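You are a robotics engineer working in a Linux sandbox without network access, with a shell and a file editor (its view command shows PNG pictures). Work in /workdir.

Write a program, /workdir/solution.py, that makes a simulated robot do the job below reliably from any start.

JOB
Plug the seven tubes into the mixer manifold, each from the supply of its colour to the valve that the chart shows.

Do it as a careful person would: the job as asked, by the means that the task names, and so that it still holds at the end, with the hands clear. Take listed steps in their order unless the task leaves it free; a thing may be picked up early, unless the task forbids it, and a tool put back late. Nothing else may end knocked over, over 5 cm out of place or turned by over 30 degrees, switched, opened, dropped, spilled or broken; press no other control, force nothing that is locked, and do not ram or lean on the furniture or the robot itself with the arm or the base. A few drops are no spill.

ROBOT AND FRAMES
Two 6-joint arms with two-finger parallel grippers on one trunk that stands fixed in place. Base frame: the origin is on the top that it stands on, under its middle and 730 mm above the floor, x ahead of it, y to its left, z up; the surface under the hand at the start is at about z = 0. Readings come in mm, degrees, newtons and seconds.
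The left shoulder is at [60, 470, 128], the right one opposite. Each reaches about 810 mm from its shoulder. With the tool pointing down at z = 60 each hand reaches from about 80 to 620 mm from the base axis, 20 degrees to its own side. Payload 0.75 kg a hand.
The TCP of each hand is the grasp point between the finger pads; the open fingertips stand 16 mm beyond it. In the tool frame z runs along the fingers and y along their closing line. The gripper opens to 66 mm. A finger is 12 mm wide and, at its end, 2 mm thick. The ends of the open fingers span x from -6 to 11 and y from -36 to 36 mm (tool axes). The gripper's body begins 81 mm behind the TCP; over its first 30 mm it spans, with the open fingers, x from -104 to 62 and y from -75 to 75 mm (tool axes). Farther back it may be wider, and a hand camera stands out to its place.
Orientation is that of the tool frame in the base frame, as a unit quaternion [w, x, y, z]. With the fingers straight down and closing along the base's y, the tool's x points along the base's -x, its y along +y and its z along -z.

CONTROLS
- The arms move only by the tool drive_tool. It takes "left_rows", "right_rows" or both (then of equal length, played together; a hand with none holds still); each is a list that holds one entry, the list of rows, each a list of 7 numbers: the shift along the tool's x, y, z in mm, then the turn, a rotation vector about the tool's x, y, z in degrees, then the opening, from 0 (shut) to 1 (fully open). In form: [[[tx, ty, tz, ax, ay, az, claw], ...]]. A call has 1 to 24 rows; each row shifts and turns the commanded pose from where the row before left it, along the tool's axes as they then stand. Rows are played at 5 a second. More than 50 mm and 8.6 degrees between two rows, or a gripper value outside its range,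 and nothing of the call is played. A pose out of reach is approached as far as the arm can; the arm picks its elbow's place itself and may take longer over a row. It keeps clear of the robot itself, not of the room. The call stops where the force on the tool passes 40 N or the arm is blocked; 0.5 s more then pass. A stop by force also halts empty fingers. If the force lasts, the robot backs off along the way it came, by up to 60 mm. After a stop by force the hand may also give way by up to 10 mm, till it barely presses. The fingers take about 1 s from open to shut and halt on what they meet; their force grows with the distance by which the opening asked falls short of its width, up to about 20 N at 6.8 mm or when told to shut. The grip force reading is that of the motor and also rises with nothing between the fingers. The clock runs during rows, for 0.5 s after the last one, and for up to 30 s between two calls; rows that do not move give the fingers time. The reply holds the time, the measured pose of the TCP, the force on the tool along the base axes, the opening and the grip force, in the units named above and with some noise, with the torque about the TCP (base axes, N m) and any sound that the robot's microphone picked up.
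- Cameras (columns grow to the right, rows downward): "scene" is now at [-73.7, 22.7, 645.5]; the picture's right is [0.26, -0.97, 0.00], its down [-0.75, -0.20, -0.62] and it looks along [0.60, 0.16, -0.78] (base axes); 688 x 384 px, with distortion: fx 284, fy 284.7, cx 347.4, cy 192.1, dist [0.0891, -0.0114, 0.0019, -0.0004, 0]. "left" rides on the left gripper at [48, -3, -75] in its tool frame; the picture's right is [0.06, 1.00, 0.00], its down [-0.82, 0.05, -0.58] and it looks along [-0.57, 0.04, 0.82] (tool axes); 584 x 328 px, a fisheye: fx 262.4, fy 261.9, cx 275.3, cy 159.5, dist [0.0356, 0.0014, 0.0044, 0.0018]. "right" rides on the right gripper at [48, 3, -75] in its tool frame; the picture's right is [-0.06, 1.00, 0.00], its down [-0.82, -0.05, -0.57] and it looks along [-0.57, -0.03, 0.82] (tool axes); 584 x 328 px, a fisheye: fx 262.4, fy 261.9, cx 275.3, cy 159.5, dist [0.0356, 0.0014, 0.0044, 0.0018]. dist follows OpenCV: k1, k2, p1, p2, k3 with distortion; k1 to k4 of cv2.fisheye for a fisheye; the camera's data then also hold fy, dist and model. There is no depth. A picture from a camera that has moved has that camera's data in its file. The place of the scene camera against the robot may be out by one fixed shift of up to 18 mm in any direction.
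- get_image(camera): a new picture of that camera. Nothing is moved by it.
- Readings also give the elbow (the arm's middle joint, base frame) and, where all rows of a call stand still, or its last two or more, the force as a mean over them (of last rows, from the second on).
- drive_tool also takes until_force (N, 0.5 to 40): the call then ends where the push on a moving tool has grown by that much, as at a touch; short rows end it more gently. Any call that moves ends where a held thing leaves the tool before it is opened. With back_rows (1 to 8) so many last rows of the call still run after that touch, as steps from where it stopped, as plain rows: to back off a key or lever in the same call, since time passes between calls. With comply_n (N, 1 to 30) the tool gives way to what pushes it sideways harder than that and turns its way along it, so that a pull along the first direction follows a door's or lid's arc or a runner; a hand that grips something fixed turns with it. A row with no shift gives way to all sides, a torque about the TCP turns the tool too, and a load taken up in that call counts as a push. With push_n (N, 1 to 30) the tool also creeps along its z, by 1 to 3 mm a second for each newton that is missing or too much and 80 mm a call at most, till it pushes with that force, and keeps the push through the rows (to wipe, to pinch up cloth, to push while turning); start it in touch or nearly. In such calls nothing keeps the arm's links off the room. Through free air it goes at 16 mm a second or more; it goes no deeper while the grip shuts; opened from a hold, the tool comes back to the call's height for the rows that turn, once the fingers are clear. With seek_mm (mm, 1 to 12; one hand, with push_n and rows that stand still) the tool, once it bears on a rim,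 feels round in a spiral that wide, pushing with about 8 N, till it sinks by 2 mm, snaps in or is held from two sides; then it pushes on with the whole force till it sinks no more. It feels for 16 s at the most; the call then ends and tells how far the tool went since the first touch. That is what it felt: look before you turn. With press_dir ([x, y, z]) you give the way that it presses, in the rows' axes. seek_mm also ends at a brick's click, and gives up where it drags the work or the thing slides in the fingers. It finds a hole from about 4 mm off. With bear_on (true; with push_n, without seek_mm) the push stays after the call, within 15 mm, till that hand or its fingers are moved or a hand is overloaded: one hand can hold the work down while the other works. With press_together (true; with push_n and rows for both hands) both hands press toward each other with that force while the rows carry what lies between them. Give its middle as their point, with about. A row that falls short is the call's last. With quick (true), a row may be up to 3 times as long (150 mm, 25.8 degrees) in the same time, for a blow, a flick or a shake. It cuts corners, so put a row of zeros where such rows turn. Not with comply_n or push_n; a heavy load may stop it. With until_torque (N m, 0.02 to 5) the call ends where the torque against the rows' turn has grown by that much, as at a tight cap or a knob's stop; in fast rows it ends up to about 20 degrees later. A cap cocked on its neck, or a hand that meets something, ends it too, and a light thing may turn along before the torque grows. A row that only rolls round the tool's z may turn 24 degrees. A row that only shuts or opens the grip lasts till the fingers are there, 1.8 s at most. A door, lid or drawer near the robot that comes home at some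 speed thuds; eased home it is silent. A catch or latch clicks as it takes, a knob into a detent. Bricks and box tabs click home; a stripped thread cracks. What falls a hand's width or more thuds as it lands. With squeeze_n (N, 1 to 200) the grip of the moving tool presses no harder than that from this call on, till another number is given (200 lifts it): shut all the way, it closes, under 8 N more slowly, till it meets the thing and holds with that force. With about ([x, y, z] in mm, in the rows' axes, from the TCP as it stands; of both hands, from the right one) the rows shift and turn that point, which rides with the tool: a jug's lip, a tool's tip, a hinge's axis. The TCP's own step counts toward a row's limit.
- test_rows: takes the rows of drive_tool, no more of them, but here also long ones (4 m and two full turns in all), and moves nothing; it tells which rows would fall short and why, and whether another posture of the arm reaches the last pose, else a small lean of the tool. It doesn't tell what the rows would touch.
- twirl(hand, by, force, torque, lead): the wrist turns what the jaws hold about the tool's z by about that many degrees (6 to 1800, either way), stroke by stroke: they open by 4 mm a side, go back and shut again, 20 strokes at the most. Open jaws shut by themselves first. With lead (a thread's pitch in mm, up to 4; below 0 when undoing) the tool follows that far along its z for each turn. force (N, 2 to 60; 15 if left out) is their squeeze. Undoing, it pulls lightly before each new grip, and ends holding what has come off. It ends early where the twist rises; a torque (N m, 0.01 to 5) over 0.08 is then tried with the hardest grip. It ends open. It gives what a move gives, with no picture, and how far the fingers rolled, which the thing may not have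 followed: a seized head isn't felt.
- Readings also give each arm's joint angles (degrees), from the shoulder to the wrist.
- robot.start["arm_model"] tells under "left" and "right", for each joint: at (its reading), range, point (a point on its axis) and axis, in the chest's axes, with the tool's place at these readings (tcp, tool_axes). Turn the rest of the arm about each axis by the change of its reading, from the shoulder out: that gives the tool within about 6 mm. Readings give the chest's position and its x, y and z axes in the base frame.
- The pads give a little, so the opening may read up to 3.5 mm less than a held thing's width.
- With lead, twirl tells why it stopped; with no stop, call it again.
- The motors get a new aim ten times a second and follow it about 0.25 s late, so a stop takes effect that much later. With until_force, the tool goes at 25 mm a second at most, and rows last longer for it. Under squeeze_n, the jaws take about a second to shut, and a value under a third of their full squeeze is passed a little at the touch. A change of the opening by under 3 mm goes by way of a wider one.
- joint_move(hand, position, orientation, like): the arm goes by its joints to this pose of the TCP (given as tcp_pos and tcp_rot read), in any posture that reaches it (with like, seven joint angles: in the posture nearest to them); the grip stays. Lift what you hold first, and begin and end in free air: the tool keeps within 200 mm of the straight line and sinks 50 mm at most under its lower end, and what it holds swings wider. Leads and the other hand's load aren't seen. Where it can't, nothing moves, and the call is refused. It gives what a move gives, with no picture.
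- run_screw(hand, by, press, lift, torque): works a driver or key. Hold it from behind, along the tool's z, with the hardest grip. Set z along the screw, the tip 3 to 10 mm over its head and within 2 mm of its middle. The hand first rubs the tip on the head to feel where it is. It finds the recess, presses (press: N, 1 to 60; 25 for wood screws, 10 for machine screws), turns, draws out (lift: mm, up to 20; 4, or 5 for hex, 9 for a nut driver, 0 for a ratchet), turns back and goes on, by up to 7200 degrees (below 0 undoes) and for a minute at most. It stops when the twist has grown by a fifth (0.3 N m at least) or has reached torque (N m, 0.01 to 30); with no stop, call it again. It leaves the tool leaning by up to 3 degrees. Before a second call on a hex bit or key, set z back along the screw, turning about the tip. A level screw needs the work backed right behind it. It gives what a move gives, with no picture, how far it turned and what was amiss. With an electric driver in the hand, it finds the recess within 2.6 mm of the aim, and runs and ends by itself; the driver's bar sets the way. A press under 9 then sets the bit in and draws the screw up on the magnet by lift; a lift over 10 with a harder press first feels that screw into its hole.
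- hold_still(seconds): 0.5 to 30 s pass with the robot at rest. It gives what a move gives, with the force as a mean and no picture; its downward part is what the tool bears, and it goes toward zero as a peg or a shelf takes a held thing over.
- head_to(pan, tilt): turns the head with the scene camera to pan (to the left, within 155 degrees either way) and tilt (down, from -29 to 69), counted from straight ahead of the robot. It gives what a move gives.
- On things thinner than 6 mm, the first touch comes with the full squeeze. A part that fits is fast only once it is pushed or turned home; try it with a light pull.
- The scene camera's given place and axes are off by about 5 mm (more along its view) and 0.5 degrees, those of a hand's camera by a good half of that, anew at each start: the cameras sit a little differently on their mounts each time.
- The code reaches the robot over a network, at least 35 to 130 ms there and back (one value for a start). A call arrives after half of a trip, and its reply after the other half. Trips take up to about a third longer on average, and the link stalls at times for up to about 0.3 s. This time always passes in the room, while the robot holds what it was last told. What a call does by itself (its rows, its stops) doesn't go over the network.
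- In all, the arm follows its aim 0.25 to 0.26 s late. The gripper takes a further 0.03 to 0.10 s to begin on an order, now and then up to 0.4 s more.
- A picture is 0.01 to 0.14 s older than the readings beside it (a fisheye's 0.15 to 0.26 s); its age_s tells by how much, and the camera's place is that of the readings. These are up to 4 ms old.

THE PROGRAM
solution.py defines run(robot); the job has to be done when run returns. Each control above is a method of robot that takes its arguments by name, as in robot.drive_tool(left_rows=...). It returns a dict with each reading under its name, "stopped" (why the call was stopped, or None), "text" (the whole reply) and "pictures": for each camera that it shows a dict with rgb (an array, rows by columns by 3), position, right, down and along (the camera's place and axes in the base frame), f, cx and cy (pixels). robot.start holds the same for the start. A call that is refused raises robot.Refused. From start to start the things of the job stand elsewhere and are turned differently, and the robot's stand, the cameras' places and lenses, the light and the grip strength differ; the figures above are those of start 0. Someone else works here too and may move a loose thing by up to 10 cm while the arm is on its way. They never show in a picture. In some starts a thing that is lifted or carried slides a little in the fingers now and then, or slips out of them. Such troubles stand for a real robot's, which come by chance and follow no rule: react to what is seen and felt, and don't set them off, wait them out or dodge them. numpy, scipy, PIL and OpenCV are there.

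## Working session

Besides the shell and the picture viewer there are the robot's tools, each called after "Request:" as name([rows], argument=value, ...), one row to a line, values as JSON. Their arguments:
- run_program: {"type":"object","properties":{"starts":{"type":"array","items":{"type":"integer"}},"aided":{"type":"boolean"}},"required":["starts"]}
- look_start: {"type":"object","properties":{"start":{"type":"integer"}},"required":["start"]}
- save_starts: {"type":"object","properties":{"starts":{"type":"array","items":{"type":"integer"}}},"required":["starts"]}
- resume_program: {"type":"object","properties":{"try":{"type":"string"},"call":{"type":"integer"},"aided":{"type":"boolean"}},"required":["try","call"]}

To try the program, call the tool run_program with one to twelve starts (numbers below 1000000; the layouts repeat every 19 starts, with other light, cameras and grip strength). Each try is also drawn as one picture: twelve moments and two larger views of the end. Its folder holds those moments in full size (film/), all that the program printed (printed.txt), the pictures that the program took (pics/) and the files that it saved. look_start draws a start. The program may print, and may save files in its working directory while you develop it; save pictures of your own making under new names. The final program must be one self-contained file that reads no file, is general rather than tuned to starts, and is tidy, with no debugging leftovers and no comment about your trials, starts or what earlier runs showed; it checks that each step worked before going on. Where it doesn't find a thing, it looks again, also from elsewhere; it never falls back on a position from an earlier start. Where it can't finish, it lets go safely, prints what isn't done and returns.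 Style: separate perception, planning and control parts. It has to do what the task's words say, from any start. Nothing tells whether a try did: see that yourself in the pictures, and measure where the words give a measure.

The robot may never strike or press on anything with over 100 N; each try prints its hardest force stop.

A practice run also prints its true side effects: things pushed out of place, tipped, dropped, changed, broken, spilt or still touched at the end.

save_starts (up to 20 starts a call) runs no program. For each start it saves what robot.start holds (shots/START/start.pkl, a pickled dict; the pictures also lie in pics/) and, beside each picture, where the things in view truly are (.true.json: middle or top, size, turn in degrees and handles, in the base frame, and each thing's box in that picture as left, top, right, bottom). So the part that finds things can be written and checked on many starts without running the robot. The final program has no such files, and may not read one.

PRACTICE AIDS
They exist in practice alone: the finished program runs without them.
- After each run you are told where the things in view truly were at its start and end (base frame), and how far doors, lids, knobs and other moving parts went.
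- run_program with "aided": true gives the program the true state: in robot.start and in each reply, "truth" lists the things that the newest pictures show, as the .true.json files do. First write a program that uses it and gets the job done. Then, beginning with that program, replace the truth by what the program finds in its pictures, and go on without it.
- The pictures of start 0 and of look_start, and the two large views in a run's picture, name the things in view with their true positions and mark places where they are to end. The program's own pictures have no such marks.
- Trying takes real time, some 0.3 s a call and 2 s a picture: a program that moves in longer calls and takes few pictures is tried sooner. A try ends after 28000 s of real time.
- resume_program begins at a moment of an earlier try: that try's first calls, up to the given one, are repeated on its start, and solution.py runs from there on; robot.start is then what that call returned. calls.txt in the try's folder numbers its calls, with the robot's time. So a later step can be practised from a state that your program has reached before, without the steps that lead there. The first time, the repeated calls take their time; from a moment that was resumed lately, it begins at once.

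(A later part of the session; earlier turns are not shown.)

```bash
cd /workdir && cat src/60_job.py
```

```text
class Job:
    """The steps of the job; each checks its outcome and raises Setback where it did not work."""

    def __init__(self, robot):
        self.robot, self.room = robot, Room()
        self.left, self.right = (Arm(robot, side, self.room) for side in ("left", "right"))
        self.left.other, self.right.other = self.right, self.left
        self.scene_fix = Pose(np.zeros(3), np.eye(3))
        self.bounds, self.setbacks = None, 0

    # ---- Getting to know the bench ----

    def park(self, arm):
        """Brings the hand up, out of the scene camera's view of the work."""
        rest = Pose(np.array([280.0, 480, 330] if arm is self.left else [190.0, -330, 300]), upright_axes(180))
        if length(arm.goal.p - rest.p) < 15:
            return
        if self.room.chart is None:
            arm.move(Pose(np.array([arm.goal.p[0], max(arm.goal.p[1], rest.p[1]), rest.p[2]]), arm.goal.R), rest)
        else:
            arm.travel(rest)

    def scene(self):
        view = View(self.robot.get_image(camera="scene")["pictures"]["scene"])
        view.pose = self.scene_fix * view.pose
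        return view

    def prepare(self):
        """Finds the manifold, reads the chart and measures the arms."""
        room = self.room
        self.park(self.right)
        self.park(self.left)
        for pan, tilt in ((20, 53), (10, 48), (32, 48), (-10, 53)):
            self.robot.head_to(pan=pan, tilt=tilt)
            self.robot.hold_still(seconds=0.5)
            view = self.scene()
            manifold, chart = find_manifold(view), read_chart(view)
            if manifold and chart:
                break
        else:
            raise Setback("the manifold and its chart were not found")
        room.supplies, room.valves = name_colours(ring_colours(view, manifold)[SUPPLY]), chart[1]
        room.manifold, room.chart = Pose(level(manifold.p, MANIFOLD_HEIGHT), manifold.R), chart[0]
        self.calibrate_arms()
        R = turn(Z, bearing(room.manifold.R[:, 0]) - bearing(manifold.R[:, 0]))
        self.scene_fix = Pose(room.manifold.p - R @ manifold.p, R)
        view.pose = self.scene_fix * view.pose
        room.chart, room.home = (read_chart(view) or chart)[0], room.manifold.p

    def calibrate_arms(self):
        arms = self.left, self.right
        turns = waist_offsets([arm.model.shoulder for arm in arms], [self.calibrate_left(), self.calibrate_right()])
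        for arm, angle in zip(arms, turns):
            arm.correct(arm.offsets + arm.model.sense * angle * np.eye(6)[0])
        self.room.manifold = self.room.manifold.swung(self.left.model.shoulder, turns[0])

    def calibrate_left(self):
        front, side = (grip_axes(-Z, heading(angle), 42) for angle in (180, 90))
        views = [((-60, 0, 150), upright_axes(180)), ((0, -60, 110), upright_axes(-100)), ((36, 90, 70), side),
                 ((36, -40, 60), side), ((10, 0, 100), upright_axes(20)), ((-36, -90, 60), front),
                 ((-36, 90, 60), front)]
        return self.calibrate(self.left, [Pose(self.room.manifold.p + p, R) for p, R in views], known=False)

    def calibrate_right(self):
        middle = self.room.manifold.p
        views = [((-40, -170, 250), -90), ((-20, -190, 170), -30), ((-110, -170, 160), -135),
                 ((-30, -170, 170), 180), ((-60, -130, 150), 140), ((-30, -190, 130), -90)]
        tools = [view_pose(self.right.mount, middle + eye, middle - 60 * Y, heading(top)) for eye, top in views]
        return self.calibrate(self.right, tools, known=True)

    def calibrate(self, arm, tools, known):
        """Finds where the arm truly is from how its camera sees the manifold; returns the manifold's pose."""
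        room, mount, first, sightings = self.room, arm.mount, self.room.manifold, []
        if not known:
            first = Pose(first.p, turn(Z, bearing(first.R[:, 0])))
        for tool in tools:
            if arm.model.margin(tool) < 0:
                continue
            arm.travel(tool)
            view = arm.look()
            seen = track_manifold(view, room.manifold, room.supplies, (), 21 if len(sightings) > 2 else 45)
            if seen:
                sightings.append((arm.model.joints(arm.reported), seen.inverse() * view.pose))
                offsets, arm.mount, manifold, misfits = calibrate(arm.model, mount, sightings, first, known)
                arm.correct(offsets)
                room.manifold = first if known else manifold
        if len(sightings) < 4 or np.median(misfits) > 2:
            raise Setback(f"the {arm.side} arm could not be measured against the manifold")
        self.park(arm)
        return manifold

    def sight_manifold(self, view, reach=6):
        room = self.room
        seen = track_manifold(view, room.manifold, room.supplies, room.plugged, reach)
        if seen:
            room.manifold = seen
        elif shifted_manifold(self.scene(), room.manifold):
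            raise Setback("the manifold is not where it was")

    def overview(self):
        """A scene picture; if it shows that the manifold has moved, the left hand looks where to."""
        view = self.scene()
        moved = shifted_manifold(view, self.room.manifold)
        if moved is None:
            return view
        self.relocate(moved)
        return self.scene()

    def relocate(self, guess):
        self.room.move_manifold(guess)
        for view in self.look_at(self.left, guess.p, 240, [0]):
            self.sight_manifold(view, reach=21)
        self.park(self.left)

    def survey(self):
        """Finds the loose tubes in the scene picture."""
        room = self.room
        self.park(self.left)
        self.park(self.right)
        view = self.overview()
        found = [find_tube(view, colour, room.manifold, room.chart)
                 for colour in COLOURS if colour not in room.plugged.values()]
        tubes = {tube.colour: tube for tube in found if tube}
        room.courses.update({colour: tube.points for colour, tube in tubes.items()})
        if self.bounds is None:
            points = np.vstack(list(room.courses.values()))[:, :2]
            self.bounds = points.min(0) - 30, points.max(0) + 30
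        return tubes

    def search(self, colour):
        """Looks with the hands for a tube that the scene picture does not show."""
        room = self.room
        for place in room.manifold([(0, 260, 0), (-180, 0, 0), (0, -260, 0)]):
            arm = self.nearer_arm(place)
            views = self.look_at(arm, place, 300, [0, 180], lead=40)
            self.park(arm)
            for view in views:
                if tube := find_tube(view, colour, room.manifold, room.chart):
                    return tube
        raise Setback(f"the {colour} tube was not found")

    def nearer_arm(self, point):
        return min(self.left, self.right, key=lambda arm: length(arm.model.shoulder - point))

    def look_at(self, arm, target, height, tops, lead=0.0):
        """Two views of target side by side; each setback in a row brings another point of view."""
        views, arm.opening = [], 66.0
        aside = 12 * min(self.setbacks, 4) * heading(140 * self.setbacks)
        for tool in plan_views(self.room, arm, target + aside, height, tops, lead):
            arm.travel(tool)
            views.append(arm.look())
        return views

    def look_along(self, arm, frame):
        self.park(arm.other)
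        return self.look_at(arm, frame.p, 260, bearing(frame.R[:, 0]) + np.array([0, 180]), lead=40)

    # ---- Laying a tube out ----

    def clear_manifold(self):
        """Takes away the loose tubes that lie on the manifold or under it."""
        for _ in range(12):
            tubes = self.survey()
            overlaps = {colour: tube.seen[self.room.footprint_distance(tube.points) < 2.5]
                        for colour, tube in tubes.items()}
            in_the_way = [colour for colour in tubes if len(overlaps[colour])]
            if not in_the_way:
                return
            self.attempt(self.shift, max(in_the_way, key=lambda colour: overlaps[colour].sum()), tubes)

    def lay_out(self, colour):
        """Brings the tube to the table in front of the manifold; returns its frame there."""
        for _ in range(6):
            tubes = self.survey()
            if colour not in tubes:
                tubes[colour] = self.search(colour)
            if lies_at(tubes[colour], plan_stage(self.room, colour)):
                return tubes[colour].frame
            if place := self.shift(colour, tubes, aside=False):
                return place
        raise Setback(f"the {colour} tube could not be freed")

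    def shift(self, colour, tubes, aside=True):
        """Lays the tube out, and returns that place, or aside; a tube that is not free is only freed."""
        room, tube = self.room, tubes[colour]
        arm = self.nearer_arm(tube.frame.p)
        views = self.look_along(arm, tube.frame)
        close = [other for other in tubes.values() if length(other.points[:, None] - tube.points).min() < 70]
        traced = {other.colour: trace_tube(views, other.colour, other.frame, room.manifold, room.chart)
                  for other in close}
        tube = traced[colour]
        if tube is None:
            raise Setback(f"the {colour} tube is not where it was")
        room.courses.update({name: other.points for name, other in traced.items() if other})
        on_top = [name for name, other in traced.items() if other and name != colour and lies_on(other, tube)]
        if on_top:
            self.shift(on_top[0], {name: tubes[name] for name in tubes if name != colour})
        elif len(room.pinned_points(tube)):
            self.unpin(views, tube)
        elif aside:
            self.carry(arm, tube, plan_aside(room, tube, self.bounds))
        else:
            return self.carry(arm, tube, plan_stage(room, colour))
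        return None

    def carry(self, arm, tube, place):
        """Lifts a loose tube clear of everything and sets it down at place."""
        (grip, up, over, release), overhang = plan_carry(self.room, arm.model, tube, place)
        with self.gripping(arm, TUBE_OPENING + 10) as way:
            self.take_tube(arm, tube, grip, TUBE_OPENING)
            way.extend([grip, up])
            arm.move(up, step=15)
            arm.travel(over, drooping_balls(grip, overhang), step=20)
            arm.move(release, step=12)
            if arm.width < 2:
                raise Setback(f"the {tube.colour} tube slipped out of the fingers")
            self.room.courses[tube.colour] = (release * grip.inverse())(tube.points)
        return place

    def unpin(self, views, tube):
        """Frees a tube from under the manifold; pulling it against that weight would kink it."""
        under = self.room.pinned_points(tube)
        end, side = np.sign(under[:, :2].mean(0))
        depth = MANIFOLD_HALF[1] - (side * under[:, 1]).min()
        if depth < 20 and np.ptp(under[:, 0]) < 1.5 * MANIFOLD_HALF[0]:
            self.slide_off(-25 * end, side, depth + 13)
        elif side < 0:
            self.swing_out(straightened(views, tube))
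        else:
            raise Setback(f"the {tube.colour} tube lies too far under the manifold")

    def swing_out(self, tube):
        lever, grip, out = plan_swing(self.room, self.left.model, tube)
        self.park(self.right)
        with self.gripping(self.left, PLUG_OPENING):
            self.take_tube(self.left, tube, grip, PLUG_OPENING)
            with self.levered_up(self.right, -1, *lever):
                self.left.move(out, step=5)

    def slide_off(self, lever, side, distance):
        """Lets one end of the manifold ride on a fingertip, which slides along the table."""
        room, arm = self.room, self.left if side > 0 else self.right
        inward = -side * unit(level(room.manifold.R[:, 1]))
        distance = min(distance, 45 - (room.manifold.p - room.home) @ inward)
        if distance < 5:
            raise Setback("the manifold cannot be moved any farther")
        self.stand_clear()
        with self.levered_up(arm, side, lever):
            start, gone, force = arm.goal, 0.0, 6
            while gone < distance and force < 30:
                arm.follow([start.shifted((gone + 4) * inward)], force=force * inward + 7 * Z)
                before, gone = gone, (arm.pose(LOWER_TIP) - start(LOWER_TIP)) @ inward
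                force += 2 * (gone < before + 2)
            room.move_manifold(room.manifold.shifted(gone * inward))
        self.relocate(shifted_manifold(self.scene(), room.manifold) or room.manifold)

    @contextlib.contextmanager
    def levered_up(self, arm, side, x, yaw=0):
        """Raises one end of the manifold by twisting a fingertip that stands on the table under it."""
        lever = plan_lever(self.room, arm.model, side, x, yaw)
        inward, twist = unit(level(lever.R[:, 2])), Pose(np.zeros(3), np.eye(3)).swung(LOWER_TIP - 5 * X, 40)
        way_in = 14 * inward / np.cos(np.radians(yaw))
        ready = lever.shifted(4 * Z - way_in)
        arm.opening = 66.0
        arm.travel(ready.backed(40))
        arm.approach(ready, step=5)
        arm.lower_to_touch(8)
        try:
            for part in np.diff([0, *np.linspace(0.5, 1, 8)]):
                arm.move(arm.goal.shifted(part * way_in), step=2, force=4 * inward)
                if arm.read("contact_force") @ inward < -10:
                    break
            arm.move(arm.goal * twist, step=4, force=4 * inward)
            yield
            arm.move(arm.goal * twist.inverse(), step=4)
        finally:
            arm.move(arm.goal.shifted(-40 * inward), arm.goal.shifted(40 * Z - 50 * inward), step=4)
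        self.park(arm)

    def take_tube(self, arm, tube, grip, opening):
        arm.opening = opening
        arm.travel(grip.backed(50))
        if not still_there(arm.look(), tube, grip(FINGERTIP)):
            raise Setback(f"the {tube.colour} tube has moved")
        arm.approach(grip.backed(18), step=12)
        arm.approach(grip.shifted(1.5 * Z), step=5)
        arm.lower_to_touch(4)
        if not 2 < arm.grip(1.0) < opening - 11:
            raise Setback(f"the fingers missed the {tube.colour} tube")
        self.room.courses.pop(tube.colour, None)

    @contextlib.contextmanager
    def gripping(self, arm, opening):
        """Ends with the hand open and drawn back; after a setback its load first goes back its way."""
        way = []
        try:
            yield way
        except Setback:
            if way and arm.width > 2:
                reached = np.argmin([length(pose.p - arm.goal.p) for pose in way])
                with contextlib.suppress(Setback):
                    arm.move(*(pose.shifted(8 * Z) for pose in way[reached::-1]), step=15)
            raise
        finally:
            arm.grip(opening)
            arm.move(arm.goal.backed(50), step=12)

    # ---- Plugging ----

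    def plug_supply(self, colour):
        """Lays the tube out and puts its first plug into the supply of its colour."""
        arm, room = self.left, self.room
        place = self.lay_out(colour)
        views = self.look_along(arm, place)
        tube = trace_tube(views, colour, place, room.manifold, room.chart)
        if tube is None:
            raise Setback(f"the {colour} tube is not where it was laid")
        room.courses[colour] = tube.points
        plug = self.hover(colour, views, find_lying_plug(views, tube), Z, TABLE_GRIP)
        socket = room.socket_of(colour, SUPPLY)
        with self.gripping(arm, PLUG_OPENING) as way:
            held = self.take_plug(colour, plug, TABLE_GRIP)
            seat = room.seat(socket)
            side = plan_side(room, arm.model, colour, seat, held, range(45, 95, 5))
            way.extend([arm.goal, *plan_raise(arm.model, held, arm.goal * held, seat, side)])
            arm.follow(way)
            self.insert(colour, held, socket, side)
        room.courses[colour] = bent_tube(seat, Pose(level(seat.p, 45) - 165 * X, plug_axes(-X - Z)))

    def plug_valve(self, colour):
        """Puts the free plug of a tube that stands in its supply into its valve."""
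        arm, room = self.left, self.room
        supply, socket = room.seat(room.socket_of(colour, SUPPLY)), room.socket_of(colour, VALVE)
        views, plug = self.find_free_plug(colour, supply)
        side = plan_hanging_grip(room, arm.model, colour, plug, supply)
        if side is None:
            raise Setback(f"the free {colour} plug is out of reach")
        plug = self.hover(colour, views, plug, side, AIR_GRIP)
        with self.gripping(arm, PLUG_OPENING) as way:
            held = self.take_plug(colour, plug, AIR_GRIP)
            seat = room.seat(socket)
            side = plan_side(room, arm.model, colour, seat, held, (180, 170, 190, 200, 210, 220))
            way.extend([arm.goal, *plan_arch(arm.model, held, arm.goal * held, supply, seat, side)])
            arm.follow(way)
            self.insert(colour, held, socket, side)
        room.courses[colour] = bent_tube(supply, seat)

    def find_free_plug(self, colour, supply):
        """Follows a tube from its supply as seen from afar; returns close views of its plug, and its pose."""
        arm, room = self.left, self.room
        tops = np.array([-40, 0, 40])
        views = [self.overview(), *self.look_at(arm, level(supply.p - 80 * X, 70), 260, tops)]
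        course = trace_standing_tube(views, colour, supply, room.solid_distance)
        if course is None:
            raise Setback(f"the {colour} tube was not seen at its supply")
        room.courses[colour] = course
        views = self.look_at(arm, course[-1], 190, bearing(supply.p - course[-1]) + tops)
        plug = find_hanging_plug(views, colour, course, room.solid_distance)
        if plug is None:
            raise Setback(f"the free {colour} plug was not found")
        room.courses[colour] = bent_tube(supply, plug)
        return views, plug

    def hover(self, colour, views, plug, side, grip):
        """Goes near a plug and returns its pose as seen from there, with x toward the hand."""
        arm = self.left
        tool = grip_in_reach(arm.model, Pose(plug.p, plug_axes(plug.R[:, 2], side)), grip)
        arm.opening = PLUG_OPENING + 10
        arm.travel(tool.backed(70))
        arm.move(tool.backed(40), rest=1)
        view = arm.look()
        plug, _ = fit_plug(views + [view], colour, [plug], (1.5, 1.5, 1.5, 4, 4, 12))
        if plug_scores([view], colour, plug.p[None], plug.R[None], gap=1.0)[0] < 0.35:
            raise Setback(f"the {colour} plug has moved")
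        return Pose(plug.p, plug_axes(plug.R[:, 2], side))

    def take_plug(self, colour, plug, grip):
        """Returns the plug's pose in the tool frame."""
        arm, tool = self.left, grip_in_reach(self.left.model, plug, grip)
        arm.opening = PLUG_OPENING
        arm.approach(tool.backed(10), step=8)
        arm.approach(tool, step=4)
        if not 11 < arm.grip(0.0) < 17:
            raise Setback(f"the fingers missed the {colour} plug")
        held = arm.pose.inverse() * plug
        held = self.see_held(colour, Pose(held.p * [1, 0, 1], plug_axes(held.R[:, 2] * [1, 0, 1], -X)), [arm.look()])
        if abs(held.p[0]) > 5:
            raise Setback(f"the {colour} plug sits badly in the fingers")
        return held

    def see_held(self, colour, held, views):
        if self.left.width < 11:
            raise Setback(f"the {colour} plug slipped out of the fingers")
        return find_held_plug([view.riding(self.left.mount) for view in views], colour, held)[0]

    def insert(self, colour, held, socket, side):
        """Aims the held plug at the socket by eye, feels that it enters, and presses it home."""
        arm, room = self.left, self.room

        def tool_at(height, aside=0.0):
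            seat = room.seat(socket)
            pin = seat.R[:, 2]
            middle = seat.p - (height + PIN_TIP - BODY_HALF) * pin + aside * heading(side)
            return Pose(middle, plug_axes(pin, heading(side))) * held.inverse()

        def tip_height():
            return room.manifold.local((arm.pose * held)(PIN_TIP * Z))[2]

        def look():
            view = arm.look()
            self.sight_manifold(view)
            return self.see_held(colour, held, [view])

        def enter(aside):
            tip = held(PIN_TIP * Z)
            for height in (10, 6, 4, 3, 2.5):
                arm.approach(tool_at(height, aside), 3.1, tip)
                if height < 5 and length(level(arm.error(tip))) < 0.6:
                    break
            arm.approach(tool_at(-5, aside), 2.5, tip)

        def clicks_in(aside):
            for force in (2, 4, 6, 9, 12, 14, 16, 18, 20, 22):
                if tip_height() > -5.5 and arm.read("contact_force")[2] > 8.5:
                    return False
                if "snap" in arm.follow([tool_at(max(tip_height() - 3, -15), aside)], force=-force * Z):
                    return True
            return False

        arm.move(arm.goal)
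        held = look()
        for aside in (0, 0, 2, -2, 0):
            arm.approach(tool_at(16), step=8)
            held = look()
            enter(aside)
            if clicks_in(aside):
                room.plugged[socket] = colour
                arm.move(arm.pose)
                return
            arm.move(tool_at(25), step=5)
        raise Setback(f"the {colour} plug did not click in")

    # ---- The whole job ----

    def connect(self, colour):
        room = self.room
        for row, step in ((SUPPLY, self.plug_supply), (VALVE, self.plug_valve)):
            for _ in range(5):
                if room.socket_of(colour, row) in room.plugged:
                    break
                self.attempt(step, colour)
            if room.socket_of(colour, row) not in room.plugged:
                return

    def attempt(self, step, *arguments):
        """Runs a step; a refused call or a picture that gives nothing to reckon with is a setback too."""
        try:
            step(*arguments)
            self.setbacks = 0
        except (Setback, self.robot.Refused, ValueError, LookupError, cv2.error) as setback:
            self.setbacks += 1
            print(f"Setback: {setback}.")
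            self.stand_clear()

    def stand_clear(self):
        for arm in sorted((self.left, self.right), key=lambda arm: abs(arm.goal.p[1] - 100)):
            with contextlib.suppress(Setback, self.robot.Refused):
                self.park(arm)

    def inspect(self):
        """Counts as open again each socket whose hole can be seen."""
        room = self.room
        views = [self.overview(), *self.look_at(self.left, room.manifold(-70 * X), 250, [0])]
        contrasts = np.max([hole_contrasts(view, room.manifold) for view in views], axis=0)
        room.plugged = {socket: colour for socket, colour in room.plugged.items() if contrasts[socket] < 0.5}

    def open_ends(self):
        room = self.room
        return [f"{colour} {name}" for colour in COLOURS for row, name in ((SUPPLY, "supply"), (VALVE, "valve"))
                if not room.plugged or room.socket_of(colour, row) not in room.plugged]

    def work(self):
        self.prepare()
        for _ in range(3):
            self.attempt(self.clear_manifold)
            for colour in self.room.supplies[::-1]:
                self.connect(colour)
            self.attempt(self.inspect)
            if not self.open_ends():
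                break


def run(robot):
    job = Job(robot)
    job.attempt(job.work)
    job.stand_clear()
    open_ends = job.open_ends()
    print(f"Not done: {', '.join(open_ends)}." if open_ends else "All seven tubes are plugged in as the chart shows.")
```

```bash
cd /workdir && cat src/00_head.py src/50_arm.py; cat dev/dbg.py dev/x1.py
```

```text
"""Plugs seven tubes into the mixer manifold as its chart shows.

Both arms are first measured against the manifold with their cameras. Tubes that lie on the
manifold are put aside, and those under it are freed. Each tube is then laid out on the free table
in front of the manifold. The left hand takes one plug at a slant, so that its camera looks along
the plug, and presses it into the supply till it clicks; the other plug then hangs toward the
robot, where it is taken in the same way and pressed into the valve. A last look checks that no
socket is open. Lengths are in mm and angles in degrees.
"""
import contextlib
import copy
import re
from dataclasses import dataclass
from functools import cached_property, partial
from itertools import product, starmap

import cv2
import numpy as np
from scipy import ndimage
from scipy.optimize import least_squares, linear_sum_assignment
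from scipy.spatial import cKDTree
from scipy.spatial.transform import Rotation

# ======================================================================================
# Geometry
# ======================================================================================

X, Y, Z = np.eye(3)


class Setback(Exception):
    """A step did not work; the job goes on from what is then seen."""


def unit(v):
    v = np.asarray(v, float)
    return v / np.maximum(np.linalg.norm(v, axis=-1, keepdims=True), 1e-9)


def turn(axis, degrees):
    return cv2.Rodrigues(unit(axis) * np.radians(degrees))[0]


def turn_by(vector):
    return Rotation.from_rotvec(vector, degrees=True).as_matrix()


def turn_vector(rotation):
    return Rotation.from_matrix(rotation).as_rotvec(degrees=True)


def heading(degrees):
    a = np.radians(degrees)
    return np.stack([np.cos(a), np.sin(a), np.zeros_like(a)], -1)


def bearing(v):
    return np.degrees(np.arctan2(v[..., 1], v[..., 0]))


def wrap(degrees):
    return (degrees + 180.0) % 360.0 - 180.0


def angle_between(a, b):
    return np.degrees(np.arccos(np.clip(np.sum(unit(a) * unit(b), -1), -1, 1)))


def turn_onto(a, b):
    """The smallest rotation that takes direction a to direction b."""
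    return turn(np.cross(a, b), angle_between(a, b))


def ramp(value, zero, one):
    return np.clip((value - zero) / (one - zero), 0, 1)


def length(v):
    return np.linalg.norm(v, axis=-1)


def level(v, z=0.0):
    return np.asarray(v, float) * [1, 1, 0] + z * Z


@dataclass
class Pose:
    """A frame: its origin and its axes as columns. Calling it places points that are given in it."""
    p: np.ndarray
    R: np.ndarray

    def __call__(self, points):
        return np.asarray(points, float) @ self.R.T + self.p

    def __mul__(self, other):
        return Pose(self(other.p), self.R @ other.R)

    def inverse(self):
        return Pose(-self.R.T @ self.p, self.R.T)

    def local(self, points):
        return (np.asarray(points, float) - self.p) @ self.R

    def shifted(self, by):
        return Pose(self.p + by, self.R)

    def swung(self, pivot, degrees):
        return Pose(pivot, turn(Z, degrees)) * self.shifted(-pivot)

    def backed(self, distance):
        return self.shifted(-distance * self.R[:, 2])


# ======================================================================================
# The things of the job
# ======================================================================================

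# Manifold frame: origin in the middle of its top, x from the valves to the supplies.
SUPPLY, VALVE = 0, 1
SOCKETS = np.array([[[x, 38.0 * (3 - i), 0.0] for i in range(7)] for x in (36.0, -36.0)])
RING_RADIUS, HOLE_RADIUS = 14.1, 4.2
MANIFOLD_HEIGHT = 32.0
MANIFOLD_HALF = np.array([74.0, 139.0])

SIDE_WALL, BACK_WALL = 615.0, 680.0

# A finger as its camera sees it, in the tool frame, with y counted from the pad.
FINGER_OUTLINE = [(7.5, 0, 17), (17, 24, -33), (24, 27, -42), (24, 60, -72), (-9, 0, -72), (-7, 0, -25),
                  (-2.5, 0, 17)]
FINGERTIP = np.array([2.5, 0.0, 17.0])
LOWER_TIP = FINGERTIP - 36 * Y

# Chart frame: origin on the table under the fourth disc, x up the sheet.
DISCS = np.array([[[x, 51.0 * (3 - i), 0.0] for i in range(7)] for x in (221.0, 86.0)])
CHART_SLOPE, CHART_LENGTH, CHART_SIDES = 59.0, 310.0, (-186.0, 233.0)

# Colours relative to the grey of the table.
PAINTS = {"brown": (0.63, 0.39, 0.27), "white": (1.27, 1.27, 1.25), "yellow": (1.25, 1.03, 0.22),
          "green": (0.40, 0.92, 0.48), "orange": (1.30, 0.65, 0.20), "blue": (0.28, 0.58, 1.10),
          "red": (1.15, 0.28, 0.26)}
COLOURS = list(PAINTS)

# A plug's frame: origin in the middle of its eight-sided body, z toward the pin, y across flats.
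BODY_HALF, BODY_RADIUS, PIN_TIP, SLEEVE_END = 11.0, 7.5, 25.0, -19.0
TUBE_RADIUS, PLUG_SPACING = 3.0, 238.0
TUBE_OPENING, PLUG_OPENING = 20.0, 28.0


# ======================================================================================
# Control
# ======================================================================================

class Arm:
    """Drives one arm to true poses, making up for its joints' offsets, sag and friction."""

    # Degrees by which a joint's command must lead: for weight, for friction, and for each N m.
    SAG = np.array([0.0, -0.5, 0.0, 0.3, 0.0, -0.1])
    PLAY = np.array([0.08, 0.7, 0.45, 0.2, 0.3, 0.15])
    GIVE = np.array([0.55, 0.2, 0.26, 0.7, 0.7, 0.0])

    def __init__(self, robot, side, room):
        self.robot, self.side, self.room, self.other = robot, side, room, None
        self.model = Kinematics(robot.start, side)
        self.reading = robot.start
        self.offsets, self.sense, self.trim = np.zeros(6), np.zeros(6), np.zeros(3)
        self.aim = self.goal = self.reported
        self.opening = min(self.width, 66.0)
        self.mount = self.reported.inverse() * View(self.picture()).pose

    def read(self, name):
        return np.array(self.reading[f"{self.side}_{name}"], float)

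    @property
    def reported(self):
        return Pose(self.read("tcp_pos"), Rotation.from_quat(np.roll(self.read("tcp_rot"), -1)).as_matrix())

    @property
    def pose(self):
        return self.model.pose(self.model.joints(self.reported) + self.offsets)

    @property
    def width(self):
        return float(self.read("width"))

    def correct(self, offsets):
        self.goal = self.model.pose(self.model.joints(self.goal) + offsets - self.offsets)
        self.offsets = offsets

    def picture(self):
        return self.robot.get_image(camera=self.side)["pictures"][self.side]

    def look(self):
        view = View(self.picture())
        view.pose = self.pose * self.mount
        view.hide_fingers(self.pose, self.width)
        return view

    def play(self, aims):
        """Commands these poses, one a row; returns what was heard meanwhile."""
        steps = [self.aim]
        for aim in aims:
            last = steps[-1]
            swing = turn_vector(last.R.T @ aim.R)
            count = int(max(length(aim.p - last.p) / 48, length(swing) / 8.4)) + 1
            steps += [Pose(last.p + t * (aim.p - last.p), last.R @ turn_by(t * swing))
                      for t in np.arange(1, count + 1) / count]
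        heard = []
        for first in range(0, len(steps) - 1, 24):
            part = steps[first:first + 25]
            rows = [[*a.local(b.p).round(6).tolist(), *turn_vector(a.R.T @ b.R).round(6).tolist(), self.opening / 66.0]
                    for a, b in zip(part, part[1:])]
            self.reading = self.robot.drive_tool(**{f"{self.side}_rows": [rows]})
            self.aim = part[-1]
            heard += re.findall(r"heard: (.*)", self.reading["text"])
            if self.reading["stopped"] or "out of reach" in self.reading["text"]:
                stopped = self.reading["stopped"]
                for arm in (self.other, self) if stopped else (self,):
                    arm.restart(self.reading)
                raise Setback(f"the {self.side} arm fell short: {stopped or 'out of reach'}")
        return " ".join(heard)

    def restart(self, reading):
        """Lets commands count from where the tool has got to; after a stop, both arms need that."""
        self.reading = reading
        self.aim, self.goal, self.trim = self.reported, self.pose, np.zeros(3)
        place, axes, joints = (self.read(name).tolist() for name in ("tcp_pos", "tcp_rot", "joint angles"))
        with contextlib.suppress(self.robot.Refused):
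            self.reading = self.robot.joint_move(hand=self.side, position=place, orientation=axes, like=joints)

    def follow(self, path, rest=0, force=None):
        """Goes through these true poses, exerting force if given, and stays for rest rows."""
        aims, before = [], self.model.joints(self.goal.shifted(self.trim))
        for pose in path:
            q = self.model.joints(pose.shifted(self.trim))
            self.sense = np.clip(self.sense + (q - before) / 0.05, -1, 1)
            command = q - self.offsets + self.SAG + self.PLAY * self.sense
            if force is not None:
                command += self.GIVE * self.model.torques(q, force)
            aims.append(self.model.pose(np.clip(command, *(self.model.limits + [1, -1]).T)))
            before = q
        self.goal = path[-1]
        return self.play(aims + aims[-1:] * rest)

    def move(self, *stops, step=30.0, rest=0, force=None):
        return self.follow(path_through(self.model, [self.goal, *stops], step), rest, force)

    def travel(self, goal, load=(), step=30.0):
        """Goes to goal by a free way; load is the balls of what the hand carries."""
        self.trim = np.zeros(3)
        balls = np.vstack([hand_balls(max(self.width, self.opening)), *load])
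        self.follow(plan_route(self.room, self.model, self.goal, goal, balls, step), rest=1)
        if length(self.error()) > 25:
            self.restart(self.reading)
            raise Setback(f"the {self.side} hand is not where it was sent")

    def error(self, point=(0, 0, 0)):
        return self.pose(point) - self.goal(point)

    def approach(self, goal, step, point=(0, 0, 0)):
        """Moves on from free air, making up for how far this point of the tool is off now."""
        error = 0.8 * self.error(point)
        self.trim, self.goal = self.trim - error, self.goal.shifted(error)
        return self.move(goal, step=step)

    def lower_to_touch(self, most):
        for _ in range(2 * most):
            if self.read("contact_force")[2] < 5:
                self.move(self.goal.shifted(-0.5 * Z))

    def grip(self, opening):
        self.opening = opening
        self.play([self.aim] * 2)
        return self.width


# ---- development only ----
import pickle, time, traceback, functools
np.set_printoptions(precision=1, suppress=True, linewidth=200)
DBG = dict(views=[], moves=[], calls=[], truth=[], t=0)
def _wrap(owner, name, after):
    f = owner[name] if isinstance(owner, dict) else getattr(owner, name)
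    def g(*a, **k):
        r = f(*a, **k); after(r, *a, **k); return r
    if isinstance(owner, dict): owner[name] = g
    else: setattr(owner, name, g)
class Tap:
    def __init__(s, robot): s.r = robot; s.start = robot.start; s.Refused = robot.Refused; s.n = 0
    def __getattr__(s, name):
        def g(**k):
            r = getattr(s.r, name)(**k); s.n += 1; DBG['n'] = s.n
            DBG['truth'] = r.get('truth', []); DBG['t'] = r.get('time', DBG['t'])
            for l in r['text'].split('\n'):
                if l.startswith('heard'): say(l)
            return r
        return g
def say(*a): print('[%d %.0f]' % (DBG.get('n', 0), DBG['t']), *a)
def _view(v, owner):
    v.id = len(DBG['views']); arm = isinstance(owner, Arm)
    DBG['views'].append(dict(png=cv2.imencode('.png', v.rgb)[1], pose=(v.pose.p, v.pose.R), focal=v.focal, centre=v.centre, dist=v.dist, fisheye=v.fisheye,
        tool=(owner.pose.p, owner.pose.R) if arm else None, width=owner.width if arm else None, truth=DBG['truth'], n=DBG['n'], where=[f.name for f in traceback.extract_stack() if f.name not in ('g', '_view')][-3:]))
def _plain(x):
    if isinstance(x, View): return ('view', x.id, x.pose.p, x.pose.R, bool(x.clear.all()))
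    if isinstance(x, Pose): return ('pose', x.p, x.R)
    if isinstance(x, Tube): return ('tube', x.colour, x.points, x.seen)
    if isinstance(x, Room): return ('room', _plain(vars(x)))
    if isinstance(x, (list, tuple)): return [_plain(y) for y in x]
    if isinstance(x, dict): return {k: _plain(y) for k, y in x.items()}
    return None if callable(x) or isinstance(x, Kinematics) else x
def _true(colour, plug):
    P = [t for t in DBG['truth'] if t['name'] == colour + ' plug']
    if not P or plug is None: return ''
    t = min(P, key=lambda t: length(t['centre'] - plug.p))
    return 'err %s tilt %.0f/%s' % (plug(3 * Z) - t['centre'], angle_between(plug.R[:, 2], -Z), t.get('tilt'))
def _rec(name, show=None):
    def after(r, *a, **k):
        DBG['calls'].append((name, DBG['n'], _plain(a), _plain(r)))
        m = show and show(r, *a)
        if m is not None and m is not False: say(name, m)
    if name in globals(): _wrap(globals(), name, after)
def _ids(vs): return [v.id for v in vs]
_wrap(Arm, 'look', _view); _wrap(Job, 'scene', _view)
def _move(r, arm, aims):
    DBG['moves'].append((arm.side, DBG['n'], arm.model.joints(arm.aim), arm.model.joints(arm.reported), arm.model.joints(arm.goal) - arm.offsets, arm.sense.copy(), arm.trim.copy(),
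                         arm.read('contact_force'), arm.read('ft_torque'), arm.width, arm.pose.p - arm.goal.p))
    if VERBOSE and any(f.name in VERBOSE for f in traceback.extract_stack()): say('  ', arm.side[0], arm.goal.p, 'err', arm.pose.p - arm.goal.p, 'F', arm.read('contact_force'), 'w', arm.width, 'o', np.array(arm.reading[('left' if arm.side=='right' else 'right')+'_contact_force']))
_wrap(Arm, 'play', _move)
_rec('fit_plug', lambda r, v, c, *a: not v[0].clear.all() and not any(f.name == 'find_hanging_plug' for f in traceback.extract_stack()) and '%s %s %s pin %s score %.2f %s' % (_ids(v), c, r[0].p, r[0].R[:, 2] * 10, r[1], '' if v[0].clear.all() else _true(c, r[0])))
_rec('find_held_plug', lambda r, v, c, g: '%s %s %s slant %.1f score %.2f %s' % (_ids(v), c, r[0].p, angle_between(r[0].R[:, 2], Z), r[1], _true(c, DBG['job'].left.pose * r[0])))
_rec('find_hanging_plug', lambda r, v, c, s, *a: r and 'az %.0f dist %.0f z %.0f off %s %s %s' % (bearing(r.p - s[0]) % 360, length(level(r.p - s[0])), r.p[2], r.p - s[-1], _ids(v), _true(c, r)))
_rec('trace_standing_tube')
_rec('track_manifold', lambda r, v, g, *a: (v.id, r and '%s %s' % (r.p - g.p, turn_vector(r.R @ g.R.T))))
_rec('trace_tube')
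_rec('lies_on', lambda r, a, b: (a.colour, b.colour, bool(r)))
_rec('plan_carry', lambda r, room, m, t, p: r and '%s grip %s z %s release %s over %d' % (t.colour, r[0][0].p, r[0][0].R[:, 2] * 10, r[0][3].p, r[1]))
_wrap(globals(), 'calibrate', lambda r, m, mt, s, *a: len(s) > 4 and say('cal', r[0], r[1].p, r[2].p, r[3]))
VERBOSE = False
def debugged(body):
    def run(robot):
        t0 = time.time()
        try:
            body(Tap(robot))
        except Exception as e:
            say([(f.name, f.lineno) for f in traceback.extract_tb(e.__traceback__) if f.name != 'g'][2:], repr(e))
        finally:
            DBG.pop('job', None); pickle.dump(DBG, open('log.pkl', 'wb'))
        say('real', time.time() - t0); print(' ' * 3000)
    return run
VERBOSE=()
_rec('plan_swing', lambda r, room, m, t: '%s lever %s grip %s out %s' % (t.colour, r[0], r[1].p, r[2].p))
_rec('plan_lever', lambda r, room, m, s, x, *y: '%s %s M %s %s' % (x, s, room.manifold.p, turn_vector(room.manifold.R)))
_wrap(Room,'pinned_points',lambda r,room,t: len(r) and say('pinned',t.colour,r[0],r[-1]))
_init=Setback.__init__
def _si(s,*a):
    _init(s,*a); say('SETBACK',[f.name for f in traceback.extract_stack() if f.name not in('g','_si')][-4:],*a, DBG['job'].left.read('joint angles') if 'job' in DBG else '')
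Setback.__init__=_si
_wrap(Job,'__init__',lambda r,job,*a: DBG.update(job=job))
_rec('hole_contrasts', lambda r,*a: round(float(r.max()),2))
_run=run
@debugged
def run(robot):
    _run(robot); DBG['job'].scene()
```

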